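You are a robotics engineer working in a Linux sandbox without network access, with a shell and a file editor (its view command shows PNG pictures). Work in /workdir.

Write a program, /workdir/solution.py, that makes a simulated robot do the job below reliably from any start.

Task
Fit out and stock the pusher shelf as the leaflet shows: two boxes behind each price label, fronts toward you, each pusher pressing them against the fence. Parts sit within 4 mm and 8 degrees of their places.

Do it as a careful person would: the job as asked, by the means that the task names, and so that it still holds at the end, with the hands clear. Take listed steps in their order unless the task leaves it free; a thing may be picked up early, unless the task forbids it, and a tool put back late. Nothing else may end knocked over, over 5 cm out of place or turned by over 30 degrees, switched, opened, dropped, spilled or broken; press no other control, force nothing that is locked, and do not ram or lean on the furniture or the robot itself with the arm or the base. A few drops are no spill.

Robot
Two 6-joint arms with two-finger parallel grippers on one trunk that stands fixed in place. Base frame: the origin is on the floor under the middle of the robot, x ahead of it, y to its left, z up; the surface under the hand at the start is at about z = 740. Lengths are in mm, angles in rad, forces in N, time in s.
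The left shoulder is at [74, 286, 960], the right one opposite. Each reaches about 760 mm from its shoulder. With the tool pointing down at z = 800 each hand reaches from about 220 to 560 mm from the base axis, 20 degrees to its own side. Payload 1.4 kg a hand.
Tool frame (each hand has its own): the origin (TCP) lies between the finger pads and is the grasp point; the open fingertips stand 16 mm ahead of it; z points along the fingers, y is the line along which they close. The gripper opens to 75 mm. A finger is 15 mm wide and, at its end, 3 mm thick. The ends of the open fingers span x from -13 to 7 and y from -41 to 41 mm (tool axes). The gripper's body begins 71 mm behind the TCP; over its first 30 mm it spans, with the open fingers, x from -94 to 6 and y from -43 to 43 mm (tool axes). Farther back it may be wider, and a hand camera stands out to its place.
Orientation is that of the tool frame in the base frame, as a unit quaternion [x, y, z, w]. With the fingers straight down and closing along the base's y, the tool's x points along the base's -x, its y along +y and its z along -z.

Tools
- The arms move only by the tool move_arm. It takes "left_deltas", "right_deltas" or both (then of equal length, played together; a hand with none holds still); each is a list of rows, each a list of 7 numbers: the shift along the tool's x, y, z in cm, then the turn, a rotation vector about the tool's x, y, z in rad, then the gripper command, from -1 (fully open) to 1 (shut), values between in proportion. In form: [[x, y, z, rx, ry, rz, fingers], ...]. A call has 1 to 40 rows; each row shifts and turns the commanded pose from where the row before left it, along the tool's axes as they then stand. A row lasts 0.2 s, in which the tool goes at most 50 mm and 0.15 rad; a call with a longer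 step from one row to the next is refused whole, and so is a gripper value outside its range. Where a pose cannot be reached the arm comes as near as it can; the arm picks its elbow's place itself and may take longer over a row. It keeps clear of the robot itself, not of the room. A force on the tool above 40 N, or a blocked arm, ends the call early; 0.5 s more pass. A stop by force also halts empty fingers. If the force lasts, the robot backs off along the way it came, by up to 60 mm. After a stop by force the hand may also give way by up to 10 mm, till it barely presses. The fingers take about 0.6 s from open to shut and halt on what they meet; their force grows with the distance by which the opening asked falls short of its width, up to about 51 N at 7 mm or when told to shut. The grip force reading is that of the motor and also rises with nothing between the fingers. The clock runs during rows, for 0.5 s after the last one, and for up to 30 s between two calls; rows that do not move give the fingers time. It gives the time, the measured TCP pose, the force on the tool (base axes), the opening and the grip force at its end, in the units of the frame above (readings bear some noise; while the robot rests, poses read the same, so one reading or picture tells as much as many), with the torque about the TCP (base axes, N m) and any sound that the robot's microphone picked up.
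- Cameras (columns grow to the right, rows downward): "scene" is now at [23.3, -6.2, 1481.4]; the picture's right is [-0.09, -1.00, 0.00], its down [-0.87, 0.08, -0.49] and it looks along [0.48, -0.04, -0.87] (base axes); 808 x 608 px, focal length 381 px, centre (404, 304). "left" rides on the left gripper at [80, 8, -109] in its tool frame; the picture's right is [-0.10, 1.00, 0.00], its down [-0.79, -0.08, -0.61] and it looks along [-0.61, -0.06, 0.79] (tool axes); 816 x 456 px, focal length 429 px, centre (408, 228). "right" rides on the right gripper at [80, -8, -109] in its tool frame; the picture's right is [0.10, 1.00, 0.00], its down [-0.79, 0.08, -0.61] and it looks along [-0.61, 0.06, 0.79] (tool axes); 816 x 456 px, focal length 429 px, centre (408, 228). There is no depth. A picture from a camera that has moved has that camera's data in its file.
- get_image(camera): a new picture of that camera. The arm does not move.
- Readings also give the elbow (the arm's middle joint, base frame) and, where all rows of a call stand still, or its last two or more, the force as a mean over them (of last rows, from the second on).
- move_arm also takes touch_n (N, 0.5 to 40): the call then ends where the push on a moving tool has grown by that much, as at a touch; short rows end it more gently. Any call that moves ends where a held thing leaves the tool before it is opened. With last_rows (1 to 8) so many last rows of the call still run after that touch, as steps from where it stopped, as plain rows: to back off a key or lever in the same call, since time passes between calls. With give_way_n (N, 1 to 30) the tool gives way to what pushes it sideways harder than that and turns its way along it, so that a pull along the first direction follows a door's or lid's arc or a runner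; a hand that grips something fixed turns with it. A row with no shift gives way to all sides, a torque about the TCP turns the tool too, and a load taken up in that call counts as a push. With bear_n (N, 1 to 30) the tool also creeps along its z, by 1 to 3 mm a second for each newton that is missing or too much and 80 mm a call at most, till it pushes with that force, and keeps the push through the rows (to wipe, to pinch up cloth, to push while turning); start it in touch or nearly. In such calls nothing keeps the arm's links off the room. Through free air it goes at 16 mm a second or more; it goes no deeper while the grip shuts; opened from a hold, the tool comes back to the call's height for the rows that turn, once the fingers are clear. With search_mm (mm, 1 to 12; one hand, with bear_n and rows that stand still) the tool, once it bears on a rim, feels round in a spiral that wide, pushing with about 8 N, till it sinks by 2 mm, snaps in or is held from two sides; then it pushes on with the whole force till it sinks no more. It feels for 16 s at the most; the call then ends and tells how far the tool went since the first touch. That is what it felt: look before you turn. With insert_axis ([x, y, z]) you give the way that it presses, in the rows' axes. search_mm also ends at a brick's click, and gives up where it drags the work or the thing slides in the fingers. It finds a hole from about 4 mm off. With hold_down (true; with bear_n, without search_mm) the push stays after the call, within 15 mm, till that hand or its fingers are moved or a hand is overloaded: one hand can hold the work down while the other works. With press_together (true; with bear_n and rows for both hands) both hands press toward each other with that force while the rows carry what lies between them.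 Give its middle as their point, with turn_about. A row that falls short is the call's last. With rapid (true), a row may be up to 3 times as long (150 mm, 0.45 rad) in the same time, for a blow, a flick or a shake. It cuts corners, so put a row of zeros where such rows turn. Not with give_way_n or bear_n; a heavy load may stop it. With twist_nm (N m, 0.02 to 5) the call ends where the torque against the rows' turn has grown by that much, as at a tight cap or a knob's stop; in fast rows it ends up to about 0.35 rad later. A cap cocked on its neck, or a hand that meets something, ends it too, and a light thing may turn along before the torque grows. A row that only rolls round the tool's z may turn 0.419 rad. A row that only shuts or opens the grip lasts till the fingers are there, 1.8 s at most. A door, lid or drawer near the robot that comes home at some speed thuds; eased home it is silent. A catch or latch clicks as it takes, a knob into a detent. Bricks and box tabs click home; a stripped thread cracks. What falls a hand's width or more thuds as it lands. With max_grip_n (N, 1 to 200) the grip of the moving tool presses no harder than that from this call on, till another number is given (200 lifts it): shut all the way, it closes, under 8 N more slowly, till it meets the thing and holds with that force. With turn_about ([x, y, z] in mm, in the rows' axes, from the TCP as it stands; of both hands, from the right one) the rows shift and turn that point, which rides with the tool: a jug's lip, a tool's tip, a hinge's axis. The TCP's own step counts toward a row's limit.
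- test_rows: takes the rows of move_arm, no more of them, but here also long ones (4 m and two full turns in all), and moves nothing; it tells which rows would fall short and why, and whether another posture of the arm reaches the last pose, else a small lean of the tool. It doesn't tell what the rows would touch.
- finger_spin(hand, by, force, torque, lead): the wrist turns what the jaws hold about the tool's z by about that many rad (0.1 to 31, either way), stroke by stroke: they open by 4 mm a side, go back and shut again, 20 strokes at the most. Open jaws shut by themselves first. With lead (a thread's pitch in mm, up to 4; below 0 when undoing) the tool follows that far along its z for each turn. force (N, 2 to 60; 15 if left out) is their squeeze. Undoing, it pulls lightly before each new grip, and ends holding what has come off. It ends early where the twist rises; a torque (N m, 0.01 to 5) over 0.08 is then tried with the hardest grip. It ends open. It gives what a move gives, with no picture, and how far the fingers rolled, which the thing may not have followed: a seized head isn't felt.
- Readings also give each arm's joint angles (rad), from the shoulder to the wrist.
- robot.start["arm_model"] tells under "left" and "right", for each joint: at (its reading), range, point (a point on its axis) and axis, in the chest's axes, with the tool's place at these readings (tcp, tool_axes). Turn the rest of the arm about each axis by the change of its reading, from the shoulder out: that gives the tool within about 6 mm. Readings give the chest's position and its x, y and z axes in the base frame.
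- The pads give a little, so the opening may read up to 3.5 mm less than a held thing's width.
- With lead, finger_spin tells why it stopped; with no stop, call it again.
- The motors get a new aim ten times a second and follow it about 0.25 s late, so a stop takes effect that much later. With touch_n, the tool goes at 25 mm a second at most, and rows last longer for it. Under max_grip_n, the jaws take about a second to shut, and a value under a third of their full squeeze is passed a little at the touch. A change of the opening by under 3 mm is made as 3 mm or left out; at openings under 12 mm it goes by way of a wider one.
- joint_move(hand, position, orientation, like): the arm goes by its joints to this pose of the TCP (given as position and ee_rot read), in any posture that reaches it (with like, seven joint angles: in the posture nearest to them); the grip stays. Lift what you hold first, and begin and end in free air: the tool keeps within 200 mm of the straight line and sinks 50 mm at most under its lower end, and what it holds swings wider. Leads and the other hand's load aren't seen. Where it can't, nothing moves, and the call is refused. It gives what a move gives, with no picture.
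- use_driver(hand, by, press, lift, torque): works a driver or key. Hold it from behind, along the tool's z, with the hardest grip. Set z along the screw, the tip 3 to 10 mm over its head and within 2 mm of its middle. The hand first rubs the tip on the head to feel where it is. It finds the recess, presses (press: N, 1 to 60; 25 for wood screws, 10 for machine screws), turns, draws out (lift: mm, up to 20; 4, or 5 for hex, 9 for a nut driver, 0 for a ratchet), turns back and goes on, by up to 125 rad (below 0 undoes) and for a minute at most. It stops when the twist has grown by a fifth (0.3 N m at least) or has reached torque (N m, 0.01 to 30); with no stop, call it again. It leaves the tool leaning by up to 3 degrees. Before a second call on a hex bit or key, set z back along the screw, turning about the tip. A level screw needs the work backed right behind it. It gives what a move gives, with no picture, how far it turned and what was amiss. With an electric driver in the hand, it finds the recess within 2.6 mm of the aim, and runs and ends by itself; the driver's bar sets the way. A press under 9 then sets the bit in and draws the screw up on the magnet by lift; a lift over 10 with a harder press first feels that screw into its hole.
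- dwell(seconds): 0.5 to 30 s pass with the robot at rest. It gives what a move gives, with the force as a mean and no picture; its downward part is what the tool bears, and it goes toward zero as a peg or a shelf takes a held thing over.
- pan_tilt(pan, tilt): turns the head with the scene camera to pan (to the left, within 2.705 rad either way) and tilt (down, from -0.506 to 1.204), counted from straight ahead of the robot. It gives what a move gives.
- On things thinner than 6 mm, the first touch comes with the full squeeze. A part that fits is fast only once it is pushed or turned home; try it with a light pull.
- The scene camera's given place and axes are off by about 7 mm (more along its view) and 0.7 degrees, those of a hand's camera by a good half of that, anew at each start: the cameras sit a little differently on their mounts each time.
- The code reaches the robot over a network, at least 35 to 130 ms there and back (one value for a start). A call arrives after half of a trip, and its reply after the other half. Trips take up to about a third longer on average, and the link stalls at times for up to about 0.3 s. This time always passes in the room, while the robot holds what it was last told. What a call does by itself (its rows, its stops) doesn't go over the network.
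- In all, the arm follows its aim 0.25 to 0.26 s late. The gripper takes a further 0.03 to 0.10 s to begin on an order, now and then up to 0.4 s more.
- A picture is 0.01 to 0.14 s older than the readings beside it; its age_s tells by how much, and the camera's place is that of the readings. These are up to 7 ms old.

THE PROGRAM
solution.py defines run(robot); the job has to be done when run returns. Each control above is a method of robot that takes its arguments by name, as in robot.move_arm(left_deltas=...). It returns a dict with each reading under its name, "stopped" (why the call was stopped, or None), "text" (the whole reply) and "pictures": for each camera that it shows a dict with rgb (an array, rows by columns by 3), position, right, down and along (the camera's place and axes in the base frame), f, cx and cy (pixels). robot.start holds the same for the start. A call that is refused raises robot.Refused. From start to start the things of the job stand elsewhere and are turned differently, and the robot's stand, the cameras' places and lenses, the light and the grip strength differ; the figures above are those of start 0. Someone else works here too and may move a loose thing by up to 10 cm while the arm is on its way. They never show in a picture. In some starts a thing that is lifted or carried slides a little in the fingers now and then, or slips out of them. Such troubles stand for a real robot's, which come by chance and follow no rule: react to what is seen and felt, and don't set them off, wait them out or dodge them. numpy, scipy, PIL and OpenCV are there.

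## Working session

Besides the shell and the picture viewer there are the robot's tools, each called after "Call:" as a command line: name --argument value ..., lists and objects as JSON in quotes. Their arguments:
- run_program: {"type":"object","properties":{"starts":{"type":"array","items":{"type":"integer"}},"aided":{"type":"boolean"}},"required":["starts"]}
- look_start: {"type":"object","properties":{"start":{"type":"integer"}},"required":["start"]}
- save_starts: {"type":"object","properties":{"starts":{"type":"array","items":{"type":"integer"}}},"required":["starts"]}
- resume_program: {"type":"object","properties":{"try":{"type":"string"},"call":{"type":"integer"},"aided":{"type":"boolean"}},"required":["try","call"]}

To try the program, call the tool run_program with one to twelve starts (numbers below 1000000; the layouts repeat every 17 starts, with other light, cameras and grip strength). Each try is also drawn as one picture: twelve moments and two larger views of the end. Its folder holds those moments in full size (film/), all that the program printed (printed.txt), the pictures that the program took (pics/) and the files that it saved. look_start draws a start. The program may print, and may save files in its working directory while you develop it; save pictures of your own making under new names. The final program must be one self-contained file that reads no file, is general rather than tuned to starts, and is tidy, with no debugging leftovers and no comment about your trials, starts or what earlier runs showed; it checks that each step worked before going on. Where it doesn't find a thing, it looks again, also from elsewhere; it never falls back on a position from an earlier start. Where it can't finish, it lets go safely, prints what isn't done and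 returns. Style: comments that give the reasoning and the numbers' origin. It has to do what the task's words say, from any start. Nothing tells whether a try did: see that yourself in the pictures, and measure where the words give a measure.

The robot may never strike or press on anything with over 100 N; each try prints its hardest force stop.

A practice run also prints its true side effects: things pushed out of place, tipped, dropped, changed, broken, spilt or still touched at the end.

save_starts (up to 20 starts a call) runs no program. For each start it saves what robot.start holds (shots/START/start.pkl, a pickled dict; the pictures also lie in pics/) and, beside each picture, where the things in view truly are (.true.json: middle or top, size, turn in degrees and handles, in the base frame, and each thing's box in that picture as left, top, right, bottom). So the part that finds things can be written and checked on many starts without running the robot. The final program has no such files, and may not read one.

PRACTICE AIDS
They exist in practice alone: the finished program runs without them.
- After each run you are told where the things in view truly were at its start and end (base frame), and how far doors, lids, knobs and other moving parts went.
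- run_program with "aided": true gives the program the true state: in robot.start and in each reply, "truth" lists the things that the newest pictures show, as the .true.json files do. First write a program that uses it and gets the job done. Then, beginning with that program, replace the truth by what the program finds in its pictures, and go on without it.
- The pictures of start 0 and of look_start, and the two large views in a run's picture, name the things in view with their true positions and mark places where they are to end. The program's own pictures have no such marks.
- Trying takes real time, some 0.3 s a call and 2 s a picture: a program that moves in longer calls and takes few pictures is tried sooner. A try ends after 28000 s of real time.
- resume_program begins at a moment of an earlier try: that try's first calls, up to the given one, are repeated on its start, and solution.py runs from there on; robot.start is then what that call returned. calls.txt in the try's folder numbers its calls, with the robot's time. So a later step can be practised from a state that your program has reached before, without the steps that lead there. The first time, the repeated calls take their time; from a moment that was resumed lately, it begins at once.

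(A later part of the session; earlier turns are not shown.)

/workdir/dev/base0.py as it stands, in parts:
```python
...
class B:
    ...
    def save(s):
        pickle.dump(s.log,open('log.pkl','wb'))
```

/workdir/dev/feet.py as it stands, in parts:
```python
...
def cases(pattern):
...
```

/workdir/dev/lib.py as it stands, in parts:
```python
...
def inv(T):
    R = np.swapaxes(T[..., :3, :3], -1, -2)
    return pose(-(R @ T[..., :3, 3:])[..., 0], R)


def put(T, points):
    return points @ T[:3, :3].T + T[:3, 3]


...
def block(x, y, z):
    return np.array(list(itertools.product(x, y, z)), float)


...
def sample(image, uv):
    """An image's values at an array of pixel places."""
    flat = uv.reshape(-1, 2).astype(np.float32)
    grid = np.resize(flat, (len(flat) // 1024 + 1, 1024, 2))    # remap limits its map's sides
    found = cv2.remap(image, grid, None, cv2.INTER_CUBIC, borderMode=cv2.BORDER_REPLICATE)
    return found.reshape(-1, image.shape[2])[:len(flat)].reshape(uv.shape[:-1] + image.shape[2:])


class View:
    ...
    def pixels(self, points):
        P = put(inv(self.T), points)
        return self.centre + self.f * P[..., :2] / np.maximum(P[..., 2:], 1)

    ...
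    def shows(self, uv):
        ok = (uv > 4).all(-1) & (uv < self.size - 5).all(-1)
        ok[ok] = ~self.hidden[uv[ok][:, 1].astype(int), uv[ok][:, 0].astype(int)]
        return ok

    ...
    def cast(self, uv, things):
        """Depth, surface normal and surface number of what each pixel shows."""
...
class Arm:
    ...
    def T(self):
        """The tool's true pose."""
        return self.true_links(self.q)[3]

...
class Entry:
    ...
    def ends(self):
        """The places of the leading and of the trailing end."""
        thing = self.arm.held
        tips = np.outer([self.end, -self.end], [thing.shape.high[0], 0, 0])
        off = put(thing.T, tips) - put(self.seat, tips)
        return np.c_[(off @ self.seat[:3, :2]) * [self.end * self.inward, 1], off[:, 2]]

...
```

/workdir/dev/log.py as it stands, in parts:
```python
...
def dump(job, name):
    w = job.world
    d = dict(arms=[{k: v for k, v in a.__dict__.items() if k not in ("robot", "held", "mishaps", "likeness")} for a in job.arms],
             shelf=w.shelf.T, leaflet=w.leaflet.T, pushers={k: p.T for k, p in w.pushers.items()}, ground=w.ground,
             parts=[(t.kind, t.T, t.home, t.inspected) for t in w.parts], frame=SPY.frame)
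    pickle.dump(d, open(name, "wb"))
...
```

```bash
cd /workdir && cat src/f_finding.py
```

```text
# ------------------------------------------------------------------ finding things

KIT = {"strip": 1, "rose": 2, "tea": 2, "plaster": 2, "fence": 1, "divider": 4}    # plainest first
FOUND = 0.38                                    # real things rate 0.42 to 0.8, clutter up to 0.36
UNMOVED = 0.1                                   # bonus of the place at which a thing was before

# Logarithms of red and of blue over green, measured against the table's colour.
TINTS = {"grey": (0, 0), "shelf": (-0.055, 0.08), "fence": (-0.07, 0.02), "pusher": (0.66, -0.9),
         "rose": (0.19, 0.1), "tea": (-0.155, -0.21), "plaster": (-0.13, 0.17), "strip": (-0.7, -0.88)}


def tint(rgb):
    log = np.log(np.maximum(rgb, 3))
    return log[..., [0, 2]] - log[..., 1:2]


@functools.cache
def edge_samples(kind):
    """Points on a shape's edges, with the edge's direction and the normals of the two faces that
    meet there. Short edges get more than their share, since they tell where a long thing ends."""
    rows = []
    for solid in SHAPES[kind].solids:
        part = Shape([solid])
        for a, b in part.corners[part.edges]:
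            faces = part.planes[np.abs(part.planes @ np.c_[np.r_[a, 1], np.r_[b, 1]]).max(1) < 1e-3, :3]
            count = int(np.sqrt(np.linalg.norm(b - a)) / 1.6)
            rows += [(a + (b - a) * (k + 0.5) / count, b - a, *faces[:2]) for k in range(count)]
    return tuple(np.array(column, np.float32) for column in zip(*rows))


class Finder:
    """Searches a picture, of about 2 mm a pixel, for things that stand on the table."""

    def __init__(self, view):
        self.view, self.field = view, view.edge_field(0.8)
        view.hidden[[0, -1]] = view.hidden[:, [0, -1]] = True   # stands for all outside the picture
        self.grid = np.indices(view.size).T.reshape(-1, 2)
        x, y, _ = view.on_level(self.grid, TABLE).T
        ahead = (np.abs(x - 480) < 220) & (np.abs(y) < 500) & ~view.hidden.ravel()     # mostly table
        tints = tint(cv2.GaussianBlur(view.image, (0, 0), 0.8))
        tints -= np.median(tints.reshape(-1, 2)[ahead], 0)
        nearest = np.argmin([((tints - np.float32(t)) ** 2).sum(-1) for t in TINTS.values()], 0)
        self.tinted = {kind: (nearest == k) & ~view.hidden for k, kind in enumerate(TINTS)}
        self.tinted["divider"] = self.tinted["leaflet"] = nearest <= 2
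        self.tinted |= {"fallen " + lane: self.tinted[lane] for lane in LANES}

    def lookup(self, image, uv):
        u, v = np.moveaxis((uv + 0.5).astype(int).clip(0, self.view.size - 1), -1, 0)
        return image[v, u]

    def colour_share(self, kind, poses, taken):
        """How much of a thing has its colour at each pose. Dividers are as grey as the table; for
        them the table beside the foot is looked at too, which rules out the table's edge and legs."""
        across, up = {"fence": ([0], [0.6]), "divider": ([-2.5, 0, 2.5], [0, 1])}.get(kind, ([-0.6, 0.6], [1]))
        points = block(np.linspace(-0.9, 0.9, 7), across, up) * SHAPES[kind].high
        uv = self.view.pixels(put_all(poses, points))
        shown = ~self.lookup(self.view.hidden, uv)
        right = self.lookup(self.tinted[kind] | (taken & (kind == "divider")), uv)
        return (right & shown).sum(1) / np.maximum(shown.sum(1), 0.7 * len(points))

    def edge_share(self, kind, poses, taken):
        """How well a thing's edges show at each pose, leaving out the pixels already taken."""
        X, along, *faces = edge_samples(kind)
        M = (inv(self.view.T) @ poses).astype(np.float32)
        P, along = put_all(M, X), along @ np.swapaxes(M[:, :3, :3], 1, 2)
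        eye = inv(M)[:, :3, 3]
        facing = np.maximum(*(eye @ n.T - (n * X).sum(1) for n in faces)) > 0
        flat = P[..., :2] / np.maximum(P[..., 2:], 1)
        uv, tangent = self.view.centre + self.view.f * flat, along[..., :2] - flat * along[..., 2:]
        strength = -(self.lookup(self.field, uv) * doubled(tangent)).sum(-1) / ((tangent ** 2).sum(-1) + 1)
        counted = facing & ~self.lookup(taken, uv)
        return (strength * counted).sum(1) / np.maximum(counted.sum(1), 0.7 * facing.sum(1))

    def proposals(self, kind, taken, inside):
        """Poses at which an edge in the picture is the middle of one of the thing's top edges."""
        shape = SHAPES[kind]
        near = cv2.dilate(self.tinted[kind].astype(np.uint8), np.ones((5, 5))) > 0
        at = self.grid[((np.linalg.norm(self.field, axis=2) > 0.3) & near & ~taken).ravel()]
        angle = np.arctan2(*self.lookup(self.field, at).T[::-1]) / 2
        a, b = (self.view.on_level(at + k * np.c_[-np.sin(angle), np.cos(angle)], TABLE + shape.high[2])
                for k in (0, 1))
        lines = standing(a[:, 0], a[:, 1], np.arctan2(*(b - a).T[1::-1]) % np.pi - np.pi)[inside(a)]
        sides = shape.corners[shape.corners[:, 2] == shape.high[2], 1]
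        offsets = (sides.min(), sides.max()) if np.ptp(sides) > 5 else [sides.mean()]
        return np.vstack([lines @ turn(2, k * 3.5 / shape.high[0]) @ shift(y=-offset)
                          for k in range(-3, 4) for offset in offsets])

    def rate(self, thing, known, taken):
        """Fit a thing to the picture, and rate it by its edges and its colour."""
        view, camera = self.view, (self.view.T, self.view.C)
        thing.C, view.C = spread((6, 3, 0), (0, 0, 3)), spread(0.3, 0.05)
        match = fit(view, [thing], known + [thing], (2, 1.2, 0.7))[0][0]
        view.T, view.C = camera
        edges, colour = (share(thing.kind, thing.T[None], taken)[0] for share in (self.edge_share, self.colour_share))
        return np.sqrt(max(match * edges * colour, 0))

    def search(self, kind, known, inside, earlier=()):
        """The rating of the best place for one more thing of this kind, and the thing there.
        `inside` tells at which points it may stand. One of the `earlier` things may come back,
        with a bonus for being where it was."""
        view, tips = self.view, np.outer([-1, 1], [SHAPES[kind].high[0], 0, 0])
        taken = view.hidden | view.cover(solids_of(known), 1)
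        poses = self.proposals(kind, taken, inside)
        colours = in_parts(lambda part: self.colour_share(kind, part, taken), poses)
        poses, colours = poses[colours > 0.4], colours[colours > 0.4]
        scores = colours ** 2 * in_parts(lambda part: self.edge_share(kind, part, taken), poses)
        found = [(self.rate(Thing(kind, old.T), known, taken) + UNMOVED, old) for old in earlier]
        for _ in range(min(len(poses), 6)):
            thing = Thing(kind, poses[scores.argmax()])
            scores[np.abs(put_all(poses, tips) - put(thing.T, tips)).max((1, 2)) < 9] = -1
            found.append((self.rate(thing, known, taken), thing))
        return max(found, key=lambda rated: rated[0], default=(0.0, None))

    def shelf(self):
        """The shelf, from its three orange pushers, or None. A wooden floor has their colour too."""
        _, _, stats, centres = cv2.connectedComponentsWithStats(
            cv2.morphologyEx(self.tinted["pusher"].astype(np.uint8), cv2.MORPH_OPEN, np.ones((5, 5))))
        points = self.view.on_level(centres[1:][np.argsort(-stats[1:, cv2.CC_STAT_AREA])], TABLE + 58)
        points = points[(np.abs(points[:, :2] - [480, 0]) < [230, 450]).all(1)][:12]
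        ys = np.array(list(LANES.values()))
        for left, middle, right in itertools.permutations(points, 3):
            T = standing(*middle[:2], np.arctan2(*(left - right)[1::-1]) - np.pi / 2) @ shift(-PUSHER_X, -ys[1])
            if np.abs(put(T, block([PUSHER_X], ys, [58])) - [left, middle, right]).max() < 12:
                shelf = Thing("shelf", T)
                if locate(self.view, shelf, [shelf], 12, 3)[0] > 0.45:
                    return Thing("shelf", shelf.T)
        return None

    def pusher_travel(self, rest):
        """How far back a pusher stands from its pose at rest, or None if it is hidden. Seen from
        the front, the top of its plate is the last orange along its track."""
        travels = np.arange(-10, PUSHER_LOCK + 20)
        tops = put_all(rest @ shift(travels), block([0], (-10, 0, 10), [SHAPES["pusher"].high[2]]))
        orange = self.lookup(self.tinted["pusher"], self.view.pixels(tops)).mean(1) > 0.5
        return float(np.clip(travels[orange].max() - 3, 0, PUSHER_LOCK)) if orange.sum() > 1 else None


def facing(view, thing, things):
    """1 if the thing's front is where its pose has it, -1 if opposite, 0 if this picture can't tell."""
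    def shown(x, y, z):
        points = put(thing.T, block(x, y, z))
        uv = view.pixels(points)
        seen = view.shows(uv) & (view.cast(uv, things)[0] > put(inv(view.T), points)[:, 2] - 2)
        return sample(view.image, uv), seen

    (long, half, top), eye = thing.shape.high, put(inv(thing.T), view.T[:3, 3])
    side = np.sign(eye[1])
    if thing.kind in ("divider", "fence"):                      # alike on both sides
        return 1
    if thing.kind == "plaster":
        # Both faces bear the same print, but the name on the lid stands 3.5 mm behind the middle.
        x = np.linspace(-0.65, 0.65, 40) * long
        (back, a), (front, b) = (shown(x, s * np.arange(2.5, 8), [top]) for s in (1, -1))
        if (a & b).sum() < 60:
            return 0
        darker = np.log(front[a & b].mean() / back[a & b].mean())
        return np.sign(darker) if abs(darker) > 0.06 else 0
    if abs(eye[1]) < 0.3 * np.linalg.norm(eye):                 # print fades at a glancing angle
        return 0
    if thing.kind != thing.item:
        # A box's foot bears a bar code on a white label.
        z = np.linspace(0.2, 0.8, 20) * top
        (label, a), (card, b) = (shown(x, [side * half], z) for x in (np.arange(-20, 21), (3 - long, long - 3)))
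        if a.mean() < 0.6 or b.mean() < 0.3:
            return 0
        whiter = np.log(np.percentile(label[a].min(1), 90) / np.percentile(card[b].min(1), 90))
        note("   foot", thing.kind, side, whiter)
        return -side if whiter > 0.12 else side if whiter < 0.06 else 0
    if thing.kind == "strip":
        # Three white labels lie on its green front, one before each lane.
        x = side * (np.array(list(LANES.values()))[:, None] + np.linspace(-16, 16, 9)).ravel()
        (label, a), (green, b) = (shown(x + d, [side * half], (10, 14, 18)) for d in (0, side * 50))
        if (a & b).sum() < 20:
            return 0
        whiter = (tint(label) - tint(green))[a & b, 1].mean()
        return -side if whiter > 0.3 else side if whiter < 0.1 else 0
    # A soap box has bold print in front and small print behind. In blots of 2.5 to 7 mm the
    # brightness varies by 7 to 18 % on the one and by up to 3 % on the other.
    x = np.arange(7 - long, long - 7)
    colours, seen = shown(x, [side * half], np.arange(7, top - 7))
    seen = binary_erosion(seen.reshape(len(x), -1), iterations=7, border_value=1)
    if seen.sum() < 1200:
        return 0
    light = np.log(colours.mean(1) + 3).reshape(seen.shape) * seen
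    fine, coarse = (gaussian_filter(light, mm)[seen] / gaussian_filter(1.0 * seen, mm)[seen] for mm in (2.5, 7))
    bold = np.std(fine - coarse)
    return -side if bold > 0.055 else side if bold < 0.04 else 0


def seating(view, thing, things, rim):
    """1 if a part sits in the seat that its pose gives, -1 if an end is still up on the rim (the
    pose then follows it), 0 if this picture can't tell."""
    seat, camera, results = thing.T, (view.T, view.C), []
    for a, b in itertools.product((0, rim), repeat=2):
        view.T, view.C = camera
        thing.T = seat @ shift(z=(a + b) / 2) @ turn(1, (a - b) / (2 * thing.shape.high[0]))
        thing.C = spread((2, 0.7, 0.7), (1, 0.2, 0.3))
        match, count = fit(view, [thing], things, (2, 1.2, 0.7))
        results.append((match[0] * (count[0] > 60), thing.T))
    view.T, view.C = camera
    seated, raised = results[0], max(results[1:], key=lambda r: r[0])
    note("   seating", np.array([r[0] for r in results]))
    sure = abs(seated[0] - raised[0]) > 0.08 and max(seated[0], raised[0]) > 0.45
    thing.T = raised[1] if sure and raised[0] > seated[0] else seat
    return np.sign(seated[0] - raised[0]) * sure


class World:
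    """What is known of the things on the table."""

    def __init__(self, finder):
        self.shelf = finder.shelf()
        check(self.shelf, "the shelf is not in sight")
        self.pushers, self.parts = {lane: Thing("pusher", self.pusher_at(lane, 0)) for lane in LANES}, []
        rating, self.leaflet = finder.search("leaflet", [self.shelf], lambda p: self.within(p, 250, 550, 300))
        check(rating > FOUND, "the leaflet is not in sight")
        self.ground = put(self.shelf.T, self.shelf.shape.corners)[:, :2]    # points known to lie on the table

    @property
    def things(self):
        return [self.shelf, self.leaflet, *self.pushers.values(), *self.parts]

    def solids(self, without=None):
        return STAND + solids_of(t for t in self.things if t is not without)

    def within(self, points, near, far, aside):
        x, y, _ = put(inv(self.shelf.T), points).T
        return (near < x) & (x < far) & (np.abs(y) < aside)

    def travel(self, lane):
        """How far a lane's pusher stands back from its rest."""
        return (inv(self.shelf.T) @ self.pushers[lane].T)[0, 3] - PUSHER_X

    def pusher_at(self, lane, travel):
        return self.shelf.T @ shift(PUSHER_X + travel, LANES[lane])

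    def boxes_in(self, lane):
        """The boxes that stand in a lane, from the back to the front."""
        return sorted((t for t in self.parts if t.home and t.kind == lane), key=lambda t: -t.T[0, 3])

    def close_up(self, lane):
        """Move a lane's boxes as far forward as its pusher must have pushed them."""
        limit = PUSHER_X + self.travel(lane) + SHAPES["pusher"].low[0]
        for box in self.boxes_in(lane):
            x, y = (inv(self.shelf.T) @ box.T)[:2, 3]
            if x > limit - box.shape.high[1]:
                x = limit - box.shape.high[1]
                box.T = self.shelf.T @ standing(x, y, -np.pi / 2, DECK)
            limit = x - box.shape.high[1]

    def missing(self):
        return list((collections.Counter(KIT) - collections.Counter(t.item for t in self.parts)).elements())

    def refine(self, view, used, wanted=None, reach=9):
        """Fit the camera and these things together, the wanted one after a search within `reach`.
        Returns each thing's match and number of points."""
        before = {t: t.T for t in used}
        if wanted:
            locate(view, wanted, self.things, reach, reach / 2.5)
            before[wanted] = wanted.T if reach > 9 else before[wanted]
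        for t in used:
            t.C = (None if t is self.shelf else spread((1.5, 0.3, 0), 0) if t.kind == "pusher" else
                   spread(1, (1.5, 0.3, 0.5)) if t.home else
                   spread((4, 4, 0), (0, 0, 2)) / (9 if t.inspected and t is not wanted else 1))
        found = dict(zip(used, zip(*fit(view, used, self.things, expected=before))))
        for t, (match, count) in found.items():
            # What sits in a seat or on a track is better known from that than from a picture.
            if t.kind == "pusher" or (t.home and t.kind not in LANES) or match < 0.34 or count < 30:
                t.T = before[t]
        return found

    def find_missing(self, finder, earlier=()):
        """Search a picture for the parts that are not accounted for."""
        def search(kind):
            return finder.search(kind, self.things, lambda p: self.within(p, -260, 320, 640),
                                 [t for t in earlier if t.kind == kind and t not in self.parts])

        for item in self.missing():
            rating, thing = search(item)
            note("   found", item, rating, thing in earlier)
            if item in LANES and (rating < FOUND + UNMOVED or thing not in earlier):
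                rating, thing = max((rating, thing), search("fallen " + item), key=lambda rated: rated[0])
                note("   or", thing and thing.kind, rating)
            if rating > FOUND:
                self.parts.append(thing)

    def check_front(self, view, thing):
        """Turn a thing's pose round if its print shows it to be wrong. Returns what `facing` does."""
        sign = facing(view, thing, self.things)
        if sign < 0:
            thing.T = thing.T @ turn(2, np.pi)
        return sign

    def survey(self, finder):
        """Bring everything up to date from a picture of the head camera."""
        earlier, self.parts = [t for t in self.parts if not t.on_shelf], [t for t in self.parts if t.on_shelf]
        for lane, pusher in self.pushers.items():
            travel = finder.pusher_travel(self.pusher_at(lane, 0))
            if travel is not None:
                pusher.T = self.pusher_at(lane, PUSHER_LOCK if travel > PUSHER_LOCK - 8 else travel * (travel > 8))
            self.close_up(lane)
        self.find_missing(finder, earlier)
        self.refine(finder.view, self.things)
        # What this picture doesn't show is still in the way until a closer look says otherwise.
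        for thing in earlier:
            if thing not in self.parts and thing.item in self.missing():
                thing.inspected = False
                self.parts.append(thing)

    def note_ground(self, thing):
        ground = np.vstack([self.ground, put(thing.T, thing.shape.corners)[:, :2]])
        self.ground = ground[ConvexHull(ground).vertices]
```

```bash
cd /workdir && cat src/e_planning.py
```

```text
# ------------------------------------------------------------------ room to move

TIGHT, ROOMY, WIDE = 1, 6, 14                   # clearances: the least, the wanted, and in travel


def skin(solids, gap=7):
    """Points along the edges of eight-cornered solids, and more thinly over their faces."""
    points = []
    for corners in solids:
        cube = corners.reshape(2, 2, 2, 3)
        counts = [int(np.linalg.norm(np.diff(cube, axis=k), axis=-1).max() / gap) + 1 for k in range(3)]
        index = np.indices(np.add(counts, 1)).reshape(3, -1).T
        outer = ((index == 0) | (index == counts)).sum(1)
        share = (index / counts)[(outer > 1) | ((outer == 1) & ((index % 3 == 0).sum(1) > 1))]
        weights = np.stack([1 - share, share], -1)
        points.append(np.einsum("ni,nj,nk,ijkc->nc", *weights.swapaxes(0, 1), cube))
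    return np.vstack(points)


@functools.cache
def hand_points(opening):
    return skin(hand_solids(opening))


@functools.cache
def own_points(kind):
    return skin([block(*zip(s.min(0), s.max(0))) for s in SHAPES[kind].solids])


def solids_of(things):
    return [put(t.T, s) for t in things for s in t.shape.solids]


class Relief:
    """Heights of solids that stand on the table, grown by a clearance. What is clear of them
    can also rise straight up."""

    CORNER, CELLS = np.array([-100, -850]), np.array([1100, 1700])      # a cell is 1 mm wide

    def __init__(self, solids):
        height = np.full(self.CELLS, TABLE, np.float32)
        for corners in solids:
            cells = self.cells(corners)
            low, high = cells.min(0), cells.max(0) + 1
            inside = cv2.fillConvexPoly(np.zeros(high - low, np.uint8),
                                        cv2.convexHull((cells - low)[:, ::-1].astype(np.int32)), 1) > 0
            faces = ConvexHull(corners).equations
            faces = faces[faces[:, 2] > 0.3]
            xy = self.CORNER + low + np.argwhere(inside)
            top = (-(xy @ faces[:, :2].T + faces[:, 3]) / faces[:, 2]).min(1)
            patch = height[low[0]:high[0], low[1]:high[1]]
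            patch[inside] = np.maximum(patch[inside], top)
        self.heights = {c: cv2.dilate(height, np.ones((2 * c + 1,) * 2)) for c in (TIGHT, ROOMY, WIDE)}

    def cells(self, points):
        return (points[..., :2] - self.CORNER + 0.5).astype(int).clip(0, self.CELLS - 1)

    def gap(self, T, points, clearance=TIGHT):
        """For each pose, how high the lowest of its points stays above the relief."""
        P = put_all(T, points)
        at = self.cells(P)
        return (P[..., 2] - self.heights[clearance][at[..., 0], at[..., 1]]).min(-1)


# The robot's own stand: its plate, the post of the head and the feet of the arms.
STAND = [block((-80, 160), (-425, 425), (TABLE, 895)), block((-80, 0), (-45, 45), (TABLE, 1500))]
STAND += [block((0, 125), (300 * s - 60, 300 * s + 60), (TABLE, 1000)) for s in (-1, 1)]


def detours(arm, q):
    """Postures above q by which a move can leave it or come to it."""
    T = links(arm.side, q)[3]
    out = T[:3, 3] * [1, 1, 0] - [60, 300 * arm.side, 0]
    out /= np.linalg.norm(out)
    found = [q]
    for up in (40, 90, 160):
        for back in (0, 15, 35, 60, 100, -40):
            raised = solve_joints(arm.side, pose(np.array([0, 0, up]) - back * out) @ T)
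            if joint_room(raised) > 0.03:
                found.append(raised)
                break
    return found + [q - [0, angle, 0, 0, 0, 0] for angle in (0.2, 0.45)]


def outside(ground, points):
    """How far points lie outside the part of the table that is known to be there."""
    rim = ConvexHull(ground).equations
    return (points[..., :2] @ rim[:, :2].T + rim[:, 2]).max(-1)


def course(arm, a, b):
    """Closely spaced postures from a to b. Going evenly in the joints stays within their ranges,
    but takes a held thing round in a bow and tilts it, so that goes straight where it can."""
    shares = np.linspace(0, 1, int(np.abs(b - a).sum() / 0.03) + 2)
    even = a + (b - a) * shares[:, None]
    if not arm.held:
        return even
    T = links(arm.side, even)[3] @ arm.grip
    ends, yaws = T[[0, -1]], np.unwrap(yaw_of(T))[[0, -1]]
    leans = turn(2, -yaws) @ pose(R=ends[:, :3, :3])
    line = np.c_[1 - shares, shares] @ np.c_[ends[:, :3, 3], yaws]
    T = pose(line[:, :3]) @ turn(2, line[:, 3]) @ np.array([blend(*leans, share) for share in shares])
    straight = solve_joints(arm.side, T @ inv(arm.grip))
    possible = joint_room(straight).min() > min(joint_room(even).min() - 0.01, 0.03)
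    return straight if possible and np.abs(np.diff(straight, axis=0)).max() < 0.1 else even


def route(arm, goal, points, relief, ground):
    """Courses that take the points of hand and load to the goal posture, or None. Only near its
    two ends may the way come closer to things than the wide clearance. If it can be done, a held
    thing stays upright and above the table: should it slip out, it then lands there on its foot."""
    ends = np.array([arm.true_links(q)[3] for q in (arm.q, goal)])
    # Where the hand now is, it may well seem to touch what it has just left; it must not get deeper.
    least = min(relief.gap(ends[0], points) - 1, 0)

    def clear(a, b):
        T = arm.true_links(course(arm, a, b))[3]
        far = np.minimum(*(np.abs((T - end)[:, :2]).dot([150, 150, 150, 1]).max(1) for end in ends)) > 25
        return ((relief.gap(T, points) > (least if a is arm.q else 0)).all()
                and (relief.gap(T[far], points, WIDE) > (30 if arm.held else WIDE)).all())

    def cost(way):
        length = np.linalg.norm(np.diff(way, axis=0), axis=1).sum()
        if not arm.held:
            return length
        T = arm.true_links(np.vstack([course(arm, a, b) for a, b in zip(way, way[1:])]))[3] @ arm.grip
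        return length + max(outside(ground, T[:, :3, 3]).max(), 0) / 10 + 30 * (1 - T[:, 2, 2].min())

    starts = [q for q in detours(arm, arm.q) if clear(arm.q, q)]
    goals = [q for q in detours(arm, goal) if clear(q, goal)]
    ways = []
    for a, b in itertools.product(starts, goals):
        # Half way it may pass higher, or farther from the stand, where a long thing has room to turn.
        half = (a + b) / 2
        outward = solve_joints(arm.side, shift(x=100) @ links(arm.side, half)[3])
        ways += [[a, *middle, b] for middle in ([], [half - [0, 0.3, 0, 0, 0, 0]], [outward])]
    for way in sorted(ways, key=lambda way: cost([arm.q, *way, goal])):
        if joint_room(np.array(way)).min() > -0.02 and all(map(clear, way, way[1:])):
            return [course(arm, a, b) for a, b in zip([arm.q] + way, way + [goal]) if a is not b]
    return None


def looks_at(arm, target, distances):
    """Reachable tool poses whose camera has the target in the part of its picture that the
    fingers leave free."""
    ray = arm.mount[:3, :3] @ [0, -0.27, 0.96]
    T = np.array([pose(target) @ turn(2, yaw * DEG) @ turn(1, -tilt * DEG) @ turn(0, roll * DEG) @ DOWN
                  @ pose(-arm.mount[:3, 3] - distance * ray)
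                  for yaw in range(-180, 180, 20) for tilt in (-20, 0, 15, 30)
                  for roll in (-30, -15, 0, 15, 30) for distance in distances])
    return T[arm.room(T) > 0.1]


# ------------------------------------------------------------------ choosing grips

# Ways to pinch: quarter turns from closing across the thickness, the width between the pads,
# offsets along the thing, and the height of the TCP. Fence and strip are taken high, so that the
# fingertips stay above the shelf's walls and the fingers' thick part above the dividers.
# A soap box swings in the fingers unless it is held over its middle.
PINCHES = {
    "divider": [(0, 2.9, (0, 25, 50), 49)],
    "fence": [(0, 3.6, range(0, 100, 10), 44)],
    "strip": [(0, 10.8, range(0, 100, 15), 30)],
    "rose": [(0, 42, (0,), 66)],
    "tea": [(0, 42, (0,), 66)],
    "plaster": [(0, 40, (0, 12), 74), (1, 66, (0,), 76)],
}
PICK_PLAY = (26, 14)                            # by how much the fingers open beyond the width
RISE = 45                                       # lifts the fingertips clear of any of these things
RELAY_COST = 6                                  # of setting a thing down on the way, as against awkward grips
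CROSSING_COST = 4.5                             # of reaching over the middle lane, whose boxes hide the shelf
TIP = 15                                        # from the TCP to the fingertips

# A fallen box is too wide for the fingers, but a fingertip that presses on the edge above its foot
# and draws outward levers it up. Pressed more than 9 mm from the edge, it slides instead. The way of
# the tip, inward and up from that edge: on, 6 N deep, out, down past the box's balance, and away.
TIPPING = [(7, 8), (7, -10), (-18, -10), (-21, -30), (-55, -20)]


class Grip:
    """The tool's pose in a thing's axes as it takes hold (`take`) and once the thing lies flat
    between the pads (`T`). The two differ for a slanted pinch, which lengthens the reach: it has
    one pad over a top edge and the other fingertip against a face."""

    def __init__(self, kind, quarters, width, offset, height, tilt, slant=0):
        top = SHAPES[kind].high[2]
        self.width, self.tilt, self.slant, self.depth = width, tilt, slant, top - height + TIP - 0.55 * abs(slant)
        self.edge = turn(2, quarters * np.pi / 2) @ shift(offset, np.sign(slant) * width / 2, top)
        self.take, self.T, self.span = self.pose_at(slant), self.pose_at(0), self.span_at(slant)
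        self.release = max(width + (8 if width > 20 else 4), 13)     # the gripper skips narrower ones
        self.cost = (offset / (12 if kind in LANES else 45)) ** 2 + (tilt / 30) ** 2 + abs(slant) / 4 + quarters % 2

    def span_at(self, slant):
        return (self.width + self.depth * np.sin(np.abs(slant) * DEG)) / np.cos(slant * DEG)

    def pose_at(self, slant):
        between = shift(0, -np.sign(self.slant) * self.span_at(slant) / 2, TIP - self.depth)
        return self.edge @ turn(0, slant * DEG) @ between @ turn(1, -self.tilt * DEG) @ DOWN

    def held_at(self, opening):
        """The tool's pose on the thing; the opening tells how much of a slant is left."""
        slants = np.linspace(0, self.slant, 36)
        return self.pose_at(slants[np.abs(self.span_at(slants) - opening).argmin()])


@functools.cache
def grips_for(kind, awkward=False):
    """Awkward grips, slanted or off the middle, only serve to bring a box to a better place."""
    slants, shares = ((0, 10, 15, 20, 25, 30, 35, 40), (0.35, 0.7)) if awkward else ((0,), ())

    def both_ways(values):
        return sorted({s * v for v in values for s in (-1, 1)})

    return [Grip(kind, quarters + half, width, offset, height, tilt, slant)
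            for quarters, width, offsets, height in PINCHES[kind] for half in (0, 2)
            for offset in both_ways([*offsets, *np.multiply(shares, SHAPES[kind].high[quarters])])
            for tilt in (-30, -25, -20, -10, 0, 10, 20, 30, 40, 50) for slant in both_ways(slants)]


def hover(arm, T, rise, astride=False):
    """Tool poses above T, and the lean (degrees) that they need to stay in reach, or inf.
    Fingers that are astride a thing have to come and go in the plane of their pads."""
    leans = np.array([0, 6, 12, 18])
    T = T[..., None, :, :]
    up = [0, 0, 1] - astride * T[..., :3, 1] * T[..., 2:3, 1]
    up *= rise / np.linalg.norm(up, axis=-1, keepdims=True)
    above = pose(T[..., :3, 3] + up, (turn(1, -leans * DEG) @ T)[..., :3, :3])
    reached = arm.room(above) > 0.05
    first = reached.argmax(-1)
    return (np.take_along_axis(above, first[..., None, None, None], -3)[..., 0, :, :],
            np.where(reached.any(-1), leans[first], np.inf))


class Stop:
    """A pose T at which a thing is left; the hand comes to it from `rise` above and `beyond`
    farther from the robot. A box is slid on from there to `end`. `side` tells which arm should serve it."""

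    def __init__(self, T, rise=RISE, beyond=0, cost=0.0, exact=False, end=None, side=0):
        self.T, self.rise, self.beyond, self.exact, self.end = T, rise, beyond, exact, end
        self.costs = {name: cost + CROSSING_COST * (side == -SIDE[name]) for name in SIDE}


def reach_costs(arm, poses, holds, rise, exact=False, astride=False):
    """Cost of each tool pose on a thing (columns) at each pose of it (rows); inf where out of reach."""
    T = poses[:, None] @ np.array(holds)
    room = arm.room(T)
    cost = np.full(room.shape, np.inf)
    ok = room > 0.06
    cost[ok] = 0.15 / room[ok] + hover(arm, T[ok], rise, astride)[1] * (1000 if exact else 0.15)
    return np.where(cost < 100, cost, np.inf)


class Planner:
    """Finds how to bring one thing to a goal among the others, by way of the table if it has to
    change hands or be turned further than a wrist can."""

    def __init__(self, arms, thing, others, ground):
        self.arms, self.thing, self.ground = arms, thing, ground
        self.others, self.itself = Relief(others), Relief(solids_of([thing]))

    def access(self, arm, T, rise, opening, astride=False):
        """Cost of the closeness to other things on the way down to T; inf if the hand touches."""
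        above = hover(arm, T, rise, astride)[0]
        way, points = np.array([blend(T, above, k) for k in (0, 0.3, 0.6, 1)]), hand_points(round(opening))
        if self.others.gap(way, points).min() < 2:
            return np.inf
        return 2 * (self.others.gap(way, points, ROOMY).min() < 10)

    def opening(self, arm, grip):
        """The widest opening with which the hand gets astride the thing and nothing else, and its cost."""
        T = self.thing.T @ grip.take
        for k, play in enumerate(PICK_PLAY):
            opening = min(grip.span + play, 75)
            shutting = [hand_points(round(width)) for width in np.arange(grip.span + 3, opening, 5)]
            if self.itself.gap(T, hand_points(round(opening))) > 2 and all(self.others.gap(T, p) > 0 for p in shutting):
                cost = self.access(arm, T, RISE, opening, True) + k
                if cost < np.inf:
                    return opening, cost
        return 0, np.inf

    def leaving(self, arm, grip, stop):
        """Cost of letting go at a stop."""
        if self.itself.gap(self.thing.T @ grip.T, hand_points(60)) < 2:
            return np.inf
        return self.access(arm, stop.T @ grip.T, stop.rise, grip.release)

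    def ways(self, grips, stops=None):
        """The cheapest (cost, arm, grip, stop) to let go at one of the stops; without stops, to
        take the thing where it is."""
        found, holds = [], [g.T if stops else g.take for g in grips]
        places = stops or [Stop(self.thing.T)]
        for arm in self.arms:
            costs = np.vstack([reach_costs(arm, s.T[None], holds, s.rise, s.exact, not stops) + s.costs[arm.name]
                               for s in places])
            costs += [g.cost + arm.mishaps[g] for g in grips]
            done = set()
            for k in np.argsort(costs, None)[:np.isfinite(costs).sum()]:
                stop, grip = places[k // len(grips)], grips[k % len(grips)]
                if grip not in done and len(done) < 200:
                    extra = self.leaving(arm, grip, stop) if stops else self.opening(arm, grip)[1]
                    if extra < np.inf:
                        found.append((costs.flat[k] + extra, arm, grip, stop))
                        done.add(grip)
        return sorted(found, key=lambda way: way[0])

    def spots(self):
        """Free poses on the part of the table that is known to be there."""
        low, high = self.ground.min(0), self.ground.max(0)
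        T = standing(*np.mgrid[low[0]:high[0]:22, low[1]:high[1]:40, 0:2 * np.pi:np.pi / 8].reshape(3, -1))
        shape = self.thing.shape
        foot = block(*zip(shape.low[:2], shape.high[:2]), [0])
        T = T[outside(self.ground, put_all(T, foot)).max(1) < 0]
        base = skin([block(*zip(shape.low[:2] - 8, shape.high[:2] + 8), (0, 1))])
        return T[in_parts(lambda part: self.others.gap(part, base, ROOMY), T) > -1]

    def resting_place(self, arm, hold, wish):
        """A stop on the table near the wished pose for the thing as it is held, or None."""
        spots = np.vstack([wish[None], self.spots()])
        costs = reach_costs(arm, spots, [hold], RISE)[:, 0] + np.abs(spots - wish)[:, :2].dot([1, 1, 0, 0.02]).sum(1)
        for k in np.argsort(costs)[:min(np.isfinite(costs).sum(), 500)]:
            if self.access(arm, spots[k] @ hold, RISE, arm.release) < np.inf:
                return Stop(spots[k])
        return None

    def first_leg(self, goals, limit):
        """The cost of getting to one of the goals, and the hand, grip and stop of the first carry
        toward it, or None. No way by the table is sought that would cost more than the limit."""
        grips = grips_for(self.thing.kind)
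        takes, gives = self.ways(grips), self.ways(grips, goals)
        if not takes and self.thing.kind in LANES:
            takes = self.ways(grips_for(self.thing.kind, awkward=True))
        direct = [(a[0] + b[0], *b[1:]) for a in takes for b in gives if a[1:3] == b[1:3]]
        best = min(direct, key=lambda way: way[0], default=None)
        limit = min(limit, best[0]) if best else limit
        if takes and gives and limit > takes[0][0] + gives[0][0] + RELAY_COST:
            return self.relay(takes, gives, limit) or best
        return best

    def relay(self, takes, gives, limit):
        """The cost, hand and grip among `takes`, and the spot on the table, that best lead on to `gives`."""
        spots = self.spots()
        legs = [np.hstack([reach_costs(way[1], spots, [way[2].T], RISE) + way[0] for way in ways[:60]])
                for ways in (takes, gives)]
        # Clearance is dear to work out, so it is added only for the pair that looks best so far.
        checked = [np.zeros(leg.shape, bool) for leg in legs]
        for _ in range(1500):
            total = legs[0].min(1) + legs[1].min(1) + RELAY_COST
            if not len(total) or total.min() >= limit:
                break
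            at = total.argmin()
            pair = [leg[at].argmin() for leg in legs]
            if all(c[at, k] for c, k in zip(checked, pair)):
                return total[at], *takes[pair[0]][1:3], Stop(spots[at])
            for leg, c, k, ways in zip(legs, checked, pair, (takes, gives)):
                if not c[at, k]:
                    _, arm, grip, _ = ways[k]
                    leg[at, k] += self.access(arm, spots[at] @ grip.T, RISE, min(grip.width + PICK_PLAY[0], 75))
                    c[at, k] = True
        return None

    def shove(self, distance, overrun, fixed):
        """The hand and the two tool poses between which its shut fingers move a pusher by this
        distance along its track, or None. The fingertips reach 20 mm down its plate. The soft arm
        has to be sent beyond the mark, and springs on by up to `overrun` when the pusher gives.
        `fixed` is the relief without the boxes that go along with the pusher."""
        lean, aside, roll = np.mgrid[0:51:7, -60:61:15, -105:106:35].reshape(3, -1) * DEG
        T = self.thing.T @ shift(z=74) @ turn(1, -lean) @ turn(0, aside) @ turn(2, roll) @ DOWN @ shift(z=-TIP)
        points, backs, sign = hand_points(0), np.arange(6, 44, 2), np.sign(distance)
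        clear = np.array([self.itself.gap(shift(-sign * b) @ T, points, ROOMY) > 0 for b in backs])
        back = backs[clear.argmax(0)]
        starts = shift(-sign * back) @ T
        ends = shift(distance + sign * ROOMY) @ starts
        # The farther back the tips have to stay, the more of a ramp the finger is to the plate's edge.
        costs = np.where(clear.any(0), back / 4 + 2 * (lean ** 2 + aside ** 2), np.inf)
        found = []
        for arm in self.arms:
            reach = costs + np.maximum(*(reach_costs(arm, poses, [pose()], 35)[:, 0]
                                         for poses in (starts, shift(overrun) @ ends)))
            for k in np.argsort(reach)[:min(np.isfinite(reach).sum(), 150)]:
                way = np.array([blend(starts[k], ends[k], share) for share in np.linspace(0, 1, 12)])
                if self.others.gap(way, points, ROOMY).min() > 4:
                    found.append((reach[k], arm, starts[k], ends[k]))
                    break
                if self.others.gap(way[0], points) > 1 and fixed.gap(way, points).min() > 1:
                    touching = (self.others.gap(way, points) < 1).sum()
                    found.append((reach[k] + 5 + touching, arm, starts[k], ends[k]))
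        return min(found, key=lambda way: way[0])[1:] if found else None

    def tipping(self):
        """The hand, and its poses in the axes of a fallen box, that tip the box back on its foot,
        or None. The shut fingers lean away from the box and turn their thin side to it."""
        box = self.thing
        lean, aside, roll = np.mgrid[0:41:10, -45:46:15, 0:181:180].reshape(3, -1) * DEG
        hands = turn(0, lean) @ turn(1, aside) @ turn(2, roll) @ DOWN @ shift(z=-TIP)
        ways = shift(0, box.shape.low[1], box.shape.high[2]) @ shift(0, *np.transpose(TIPPING)) @ hands[:, None]
        T = box.T @ ways
        upright = box.T @ shift(y=box.shape.low[1]) @ turn(0, np.pi / 2) @ shift(y=box.shape.high[1] + 5)
        costs = ((lean / DEG - 25) / 15) ** 2 + 4 * aside ** 2
        costs[self.others.gap(T, hand_points(0), ROOMY).min(1) < 2] = np.inf
        costs = costs + [np.max([reach_costs(arm, T[:, k], [pose()], RISE)[:, 0] for k in range(len(TIPPING))], 0)
                         for arm in self.arms]
        if np.isinf(costs.min()) or self.others.gap(upright, own_points(box.kind)) < 0:
            return None
        arm, k = np.unravel_index(costs.argmin(), costs.shape)
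        return self.arms[arm], ways[k]


def seat_goals(shelf, kind, y=0):
    """Where a part sits in the shelf. Dividers and the fence fit either way round. Each is brought
    down on the side of its seat that is away from the pushers, which stand only 3 mm from the fence."""
    x, yaws, beyond = {"divider": (POCKET_X, (0, 180), 8), "fence": (FENCE_X, (-90, 90), -14),
                       "strip": (RIB_X, (-90,), -5)}[kind]
    return [Stop(shelf.T @ standing(x, y, yaw * DEG, FLOOR), 30, beyond, exact=True) for yaw in yaws]


def lane_goals(shelf, kind, front):
    """Where a box may be lowered into its lane, to end with its front at x = front. At the end of
    the arm's reach it leans toward the robot, far less than the 24 degrees at which it would tip.
    It then ends farther back, where it is in the way of the finger that frees the pusher."""
    half, height = SHAPES[kind].high[1:]

    def at(back, lean):
        front_edge = shelf.T @ shift(front + back, LANES[kind], DECK)
        return front_edge @ turn(1, -lean * DEG) @ standing(half, 0, -np.pi / 2, 0)

    places = [(gap + height * np.sin(lean * DEG), lean) for lean in (0, 4, 8, 12, 15) for gap in (0, 4, 9, 17)]
    side = {"rose": 1, "tea": 0, "plaster": -1}[kind]
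    return [Stop(at(back, lean), 64, 0, (back / 10) ** 2 + lean / 6, True, at(0, 0), side) for back, lean in places]
```

```bash
cd /workdir && cat src/b_shapes.py && cat dev/flip.py && cat dev/feet.py
```

```text
# ------------------------------------------------------------------ shapes

def block(x, y, z):
    return np.array(list(itertools.product(x, y, z)), float)


def across(outline, y):
    """Prism from an outline in x and z."""
    return np.array([(x, side, z) for x, z in outline for side in y], float)


class Shape:
    """A union of convex solids, each given by its corners. Faces of one tint that lie flush
    show no edge between them."""

    def __init__(self, solids, tints=None):
        planes, first, edges, tint, count = [], [], [], [], 0
        for k, corners in enumerate(solids):
            faces = ConvexHull(corners).equations
            faces = faces[np.unique(faces.round(4) + 0.0, axis=0, return_index=True)[1]]
            on = (np.abs(corners @ faces[:, :3].T + faces[:, 3]) < 1e-3).astype(int)
            edges += list(np.argwhere(np.triu(on @ on.T >= 2, 1)) + count)
            first.append(len(planes))
            planes += list(faces)
            tint += [tints[k] if tints else 0] * len(faces)
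            count += len(corners)
        self.solids, self.corners = solids, np.vstack(solids)
        self.planes, self.first, self.edges, self.tint = map(np.array, (planes, first, edges, tint))
        spans = np.abs(np.diff(self.corners[self.edges], axis=1)[:, 0])
        self.lengthwise = spans[:, 0] > 0.9 * np.linalg.norm(spans, axis=1)
        self.owner = np.searchsorted(self.first, np.arange(len(planes)), "right") - 1
        self.low, self.high = self.corners.min(0), self.corners.max(0)

    def hit(self, origin, rays):
        """How far along each ray the shape is met (inf: not at all), and on which face."""
        depth, face = np.full(len(rays), np.inf), np.zeros(len(rays), int)
        a, b = ((bound - origin) / (rays + 1e-12) for bound in (self.low - 1, self.high + 1))
        near = np.nonzero(np.minimum(a, b).max(1) < np.maximum(a, b).min(1))[0]
        if len(near):
            slope = rays[near] @ self.planes[:, :3].T + 1e-12
            reach = -(self.planes[:, :3] @ origin + self.planes[:, 3]) / slope
            inward = np.where(slope < 0, reach, -np.inf)
            enter = np.maximum.reduceat(inward, self.first, 1)
            leave = np.minimum.reduceat(np.where(slope > 0, reach, np.inf), self.first, 1)
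            enter[(enter > leave) | (enter < 0)] = np.inf
            depth[near] = enter.min(1)
            face[near] = np.where(self.owner == enter.argmin(1)[:, None], inward, -np.inf).argmax(1)
        return depth, face


# The kit's measures come from fitting these shapes to close pictures from all sides.
# Shelf axes: x away from the robot, y to the left, the origin on the table.
FLOOR, DECK = 10.0, 22.0                        # heights of the slots' floor and of the lanes
POCKET_X, POCKET_YS = 74, (163, 37, -89, -163)
FENCE_X, RIB_X = -19.2, -41.15
FENCE_FACE = FENCE_X + 1.8                      # where the boxes' fronts end up
LANES = {"rose": 100, "tea": -26, "plaster": -126}   # as the price labels read from the left
PUSHER_X, PUSHER_LOCK = -7.65, 134.5            # its plate at rest, and its way to the lock


def shelf_shape():
    wide, high = (-179.2, 179.2), (FLOOR, DECK)
    solids = [block((-48, 166.7), wide, (0, FLOOR)),
              block((RIB_X - 1, RIB_X + 1), (-160, 160), (FLOOR, 26.8))]
    solids += [block(x, wide, high) for x in ((-31.2, -26.4), (-12, -9.1), (156.7, 166.7))]
    solids += [block((-26.4, -12), (170.6 * s, 179.2 * s), high) for s in (-1, 1)]
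    rims = [wide[1]] + [y + 9.4 * s for y in POCKET_YS for s in (1, -1)] + [wide[0]]
    solids += [block((-9.1, 156.7), rims[k:k + 2], high) for k in range(0, 10, 2)]
    tracks = [block((-7, 153.7), (y - 5.9, y + 5.9), (DECK - 1, DECK + 0.05)) for y in LANES.values()]
    return Shape(solids + tracks, [0] * len(solids) + [1] * 3)


def pusher_shape():
    angles = (np.arange(8) + 0.5) * np.pi / 4
    spring = across(np.c_[15.45 + 12.1 * np.cos(angles), 39.5 + 12.1 * np.sin(angles)], (-10, 10))
    return Shape([block((-2.35, 2.35), (-21.4, 21.4), (23, 93.7)),
                  block((2.35, 31.35), (-15.9, 15.9), (23, 26.8)), spring], [0, 0, 1])


def slab(length, thickness, z):
    return block((-length / 2, length / 2), (-thickness / 2, thickness / 2), z)


# Loose things stand on z = 0 with their length along x; a printed front faces their -y.
SHAPES = {
    "shelf": shelf_shape(),
    "pusher": pusher_shape(),
    "leaflet": Shape([np.array([(x, y + back, z) for x in (-211, 211) for back in (0, 1)
                                for y, z in ((-84.4, 1), (66, 263))], float)]),
    "divider": Shape([slab(163, 16, (0, 12)),
                      across([(-80, 12), (80, 12), (80, 50), (66, 66), (-66, 66), (-80, 50)],
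                             (-1.45, 1.45))]),
    "fence": Shape([slab(340, 12, (0, 12)), slab(340, 3.6, (12, 46))]),
    "strip": Shape([slab(328, 10.8, (0, 30))]),
    "rose": Shape([slab(118, 42, (0, 82))]),
    "tea": Shape([slab(118, 42, (0, 82))]),
    "plaster": Shape([slab(66, 40, (0, 90))]),
    # A box that has fallen flat lies with its foot toward its -y.
    "fallen rose": Shape([slab(118, 82, (0, 42))]),
    "fallen tea": Shape([slab(118, 82, (0, 42))]),
    "fallen plaster": Shape([slab(66, 90, (0, 40))]),
}

# Sections of a finger from the tip up: z, x range, y range outward from the pad's tip.
FINGER = [(14.8, (-5.6, 6.5), (0, 2.8)), (-12.1, (-29.3, 6.6), (0.8, 7.5)),
          (-48, (-52, 6.8), (1.9, 22.3)), (-63, (-92, 6.8), (2.3, 22.5))]


def finger_solids(opening):
    solids = []
    for s in (-1, 1):
        rings = [block(x, s * (opening / 2 + np.array(y)), [z]) for z, x, y in FINGER]
        solids += [np.vstack(rings[k:k + 2]) for k in range(3)]
    return solids


def hand_solids(opening):
    """Fingers, their slides, the gripper's body, its motor and the camera on its stick."""
    half = opening / 2 + 23
    return finger_solids(opening) + [
        block((-94, 7), (-half, half), (-72, -54)), block((-94, 6), (-43, 43), (-101, -71)),
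        block((-78, -10), (-34, 34), (-170, -101)), block((-10, 75), (-14, 14), (-128, -112)),
        block((68, 108), (-24, 24), (-140, -98))]


class Thing:
    """A shape at a pose T. C is the covariance of a twist in its own axes; None: it is fixed."""

    def __init__(self, kind, T, C=None, shape=None):
        self.kind, self.T, self.C, self.shape = kind, T, C, shape or SHAPES[kind]
        self.item = kind.removeprefix("fallen ")                # what it is, however it lies
        self.home = None                        # the step that has put it in its place
        self.inspected = False                  # whether a hand's camera has confirmed place and front

    @property
    def on_shelf(self):
        return self.T[2, 3] > TABLE + FLOOR / 2

import random
def truth_near(job, name, point, camera="scene"):
    job.robot.get_image(camera=camera)
    return min((t for t in SPY.truth if t["name"] == name), key=lambda t: np.linalg.norm(np.array(t["centre"][:2]) - point[:2]), default=dict(centre=0, yaw=0, tilt=-1))

def lay(job, box):
    """Let a box go at a tilt, at a random free place. Returns where it should lie."""
    w, kind = job.world, box.kind
    arm = job.arms[0]
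    planner = Planner([arm], box, w.solids(without=box), w.ground)
    gs = [g for g in grips_for(kind) if not g.T[0, 1] ** 2 > 0.5]; takes = planner.ways(gs)
    check(takes, "no take")
    T2, H = box.shape.high[1], box.shape.high[2]
    X = w.shelf.T[0, 3]
    both = None
    for _ in range(4000):
        angle = random.choice((-38, 38)); half = T2 * -np.sign(angle)
        upright = standing(random.uniform(X - 170, 680), random.uniform(0, 470), random.uniform(0, 2 * np.pi))
        lying = upright @ shift(y=half + np.sign(half) * (H / 2 + 10))
        if planner.others.gap(lying, own_points("fallen " + kind), WIDE) < -1 or planner.others.gap(upright, own_points(kind), WIDE) < -1: continue
        if put(lying, own_points("fallen " + kind))[:, 0].min() < X - 195 or put(upright, own_points(kind))[:, 0].min() < X - 195: continue
        spot = Stop(upright @ shift(y=half, z=2) @ turn(0, angle * DEG) @ shift(y=-half))
        gives = [g for g in planner.ways(gs, [spot]) if arm.room(spot.T @ g[2].T @ shift(z=-50)) > 0.1 and planner.others.gap(spot.T @ g[2].T @ shift(z=np.array([0, -25, -50])), hand_points(60), ROOMY).min() > 3
                 and arm.true_links(arm.joints_for(spot.T @ g[2].T @ shift(z=-50)))[2][1, 3] < 560]
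        both = [(a[0] + b[0], *b[1:]) for a in takes for b in gives if a[1:3] == b[1:3]]
        if both: break
    check(both, "nowhere")
    _, _, grip, _ = min(both, key=lambda x: x[0])
    job.source = box.T
    job.take(arm, box, grip, planner.opening(arm, grip)[0]); job.bring(arm, spot)
    job.glide(arm, arm.tool_for(spot.T), step=8); arm.settle(arm.tool_for(spot.T))
    box.T, arm.held, arm.load = upright @ shift(y=half), None, 0
    arm.open_to(60); job.glide(arm, arm.T @ shift(z=-50), step=8)
    job.park([arm])
    global LAID
    LAID = lying @ turn(2, np.pi * (half < 0))
    print("laid", kind, "front up" if half > 0 else "back up", show(LAID)[[0, 1, 5]])

def run(robot):
    global SPY
    SPY = Spy(robot)
    job = Job(SPY); job.find_shelf(); job.attempt("look", job.look_round)
    w = job.world
    for n in range(7):
        box = random.choice([t for t in w.parts if t.kind in LANES and t.T[0, 3] < 600])
        if not job.attempt("lay", lambda: lay(job, box)):
            job.attempt("look", job.look_round); continue
        for k in range(5):
            if not job.attempt("look", job.look_round): break
            fallen = [t for t in w.parts if t.kind != t.item and t.item == box.item]
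            true = [(t["centre"], t["yaw"], t["tilt"]) for t in (job.robot.get_image(camera="scene"), SPY.truth)[1] if t.get("tilt", 0) > 5 and t["name"] != "leaflet"]
            print("  ", SPY.calls, "seen", [show(t.T)[[0, 1, 5]].tolist() for t in fallen], "true", true)
            if not fallen: break
            if not job.attempt("up", lambda: job.stand_up(fallen[0])) and k: break
exec(open('/workdir/dev/data.py').read())
def looks(run):
    f=open(run+'/looks.pkl','rb'); L=[]
    try:
        while 1: L.append(pickle.load(f))
    except EOFError: pass
    return L
def cases(pattern):
    for run in sorted(glob.glob(pattern)):
        pics=sorted([p for p in glob.glob(run+'/pics/*.png') if not p.split('/')[-1].startswith('000')],key=lambda p:int(p.split('/')[-1].split('_')[0]))
        for l in looks(run):
            if l['wanted'] is None or not l['before'][l['wanted']][0].startswith('fallen'): continue
            things=[Thing(b[0],T) for b,T in zip(l['before'],l['after'])]
            v=View(picture(pics[l['pic']-1])); v.T=l['T']
            v.hidden=v.cover([put(v.T@inv(l['arm']['mount']@twist(l['arm']['x'][18:])),s) for s in hand_solids(l['arm']['opening'])[:8]],4)
            yield run,l['call'],v,things[l['wanted']],things
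if __name__=='__main__':
    tiles=[]
    for run,call,v,t,things in cases('runs/034_*'):
        long,half,top=t.shape.high; eye=put(inv(t.T),v.T[:3,3]); side=np.sign(eye[1])
        x=np.arange(-60,60,0.75)*-side; z=np.arange(44,-2,-0.75)
        P=put(t.T,block(x,[side*half],z)); im=sample(v.image,v.pixels(P)).reshape(len(x),len(z),3).transpose(1,0,2)
        im=np.clip(im*1.4,0,255).astype(np.uint8).copy()
        cv2.putText(im,f"{run[-2:]} {call} {abs(eye[1]-side*half)/np.linalg.norm(eye):.2f}",(0,9),0,0.3,(255,255,0))
        tiles.append(im)
    tiles=tiles[::max(1,len(tiles)//96)][:112]
    while len(tiles)%8: tiles.append(tiles[0]*0)
    Image.fromarray(np.vstack([np.hstack(tiles[k:k+8]) for k in range(0,len(tiles),8)])).save('/tmp/a.png')
```

```bash
cd /workdir && cat > dev/feet2.py <<'EOF'
exec(open('/workdir/dev/feet.py').read().split("if __name__")[0])
tiles=[]; store=[]
for run,call,v,t,things in cases('runs/034_*'):
    long,half,top=t.shape.high; eye=put(inv(t.T),v.T[:3,3]); side=np.sign(eye[1])
    e=eye-[0,side*half,top/2]; c=side*e[1]/np.linalg.norm(e)
    if c<0.25: continue
    def shown(x, y, z):
        points = put(t.T, block(x, y, z)); uv = v.pixels(points)
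        seen = v.shows(uv) & (v.cast(uv, things)[0] > put(inv(v.T), points)[:, 2] - 2)
        return sample(v.image, uv), seen
    z=np.arange(4,top-3)
    (mid,a),(ends,b)=(shown(x,[side*half],z) for x in (np.arange(-15,16),(5-long,long-5)))
    if a.mean()<0.8 or b.mean()<0.3: continue
    d=np.linalg.norm(np.log(mid+3)-np.median(np.log(ends[b]+3),0),axis=1).reshape(-1,len(z))
    rows=d.mean(0); ext=(rows>(rows.max()+rows.min())/2).sum()
    x=np.arange(-60,60,0.75)*-side; zz=np.arange(44,-2,-0.75)
    P=put(t.T,block(x,[side*half],zz)); im=sample(v.image,v.pixels(P)).reshape(len(x),len(zz),3).transpose(1,0,2)
    im=np.clip(im*1.4,0,255).astype(np.uint8).copy()
    cv2.putText(im,f"{len(tiles)} c{c:.2f} e{ext} p{np.ptp(rows):.2f}",(0,9),0,0.35,(255,255,0))
    tiles.append(im); store.append((t.kind,c,mid,ends,a,b,z))
print(len(tiles))
pickle.dump(store,open('/tmp/feet.pkl','wb'))
tiles=tiles[:128]
while len(tiles)%8: tiles.append(tiles[0]*0)
Image.fromarray(np.vstack([np.hstack(tiles[k:k+8]) for k in range(0,len(tiles),8)])).save('/tmp/a.png')
EOF
cat src/[a-z]_*.py > dev/lib.py; OMP_NUM_THREADS=1 python3 dev/feet2.py
```

```text
84
```

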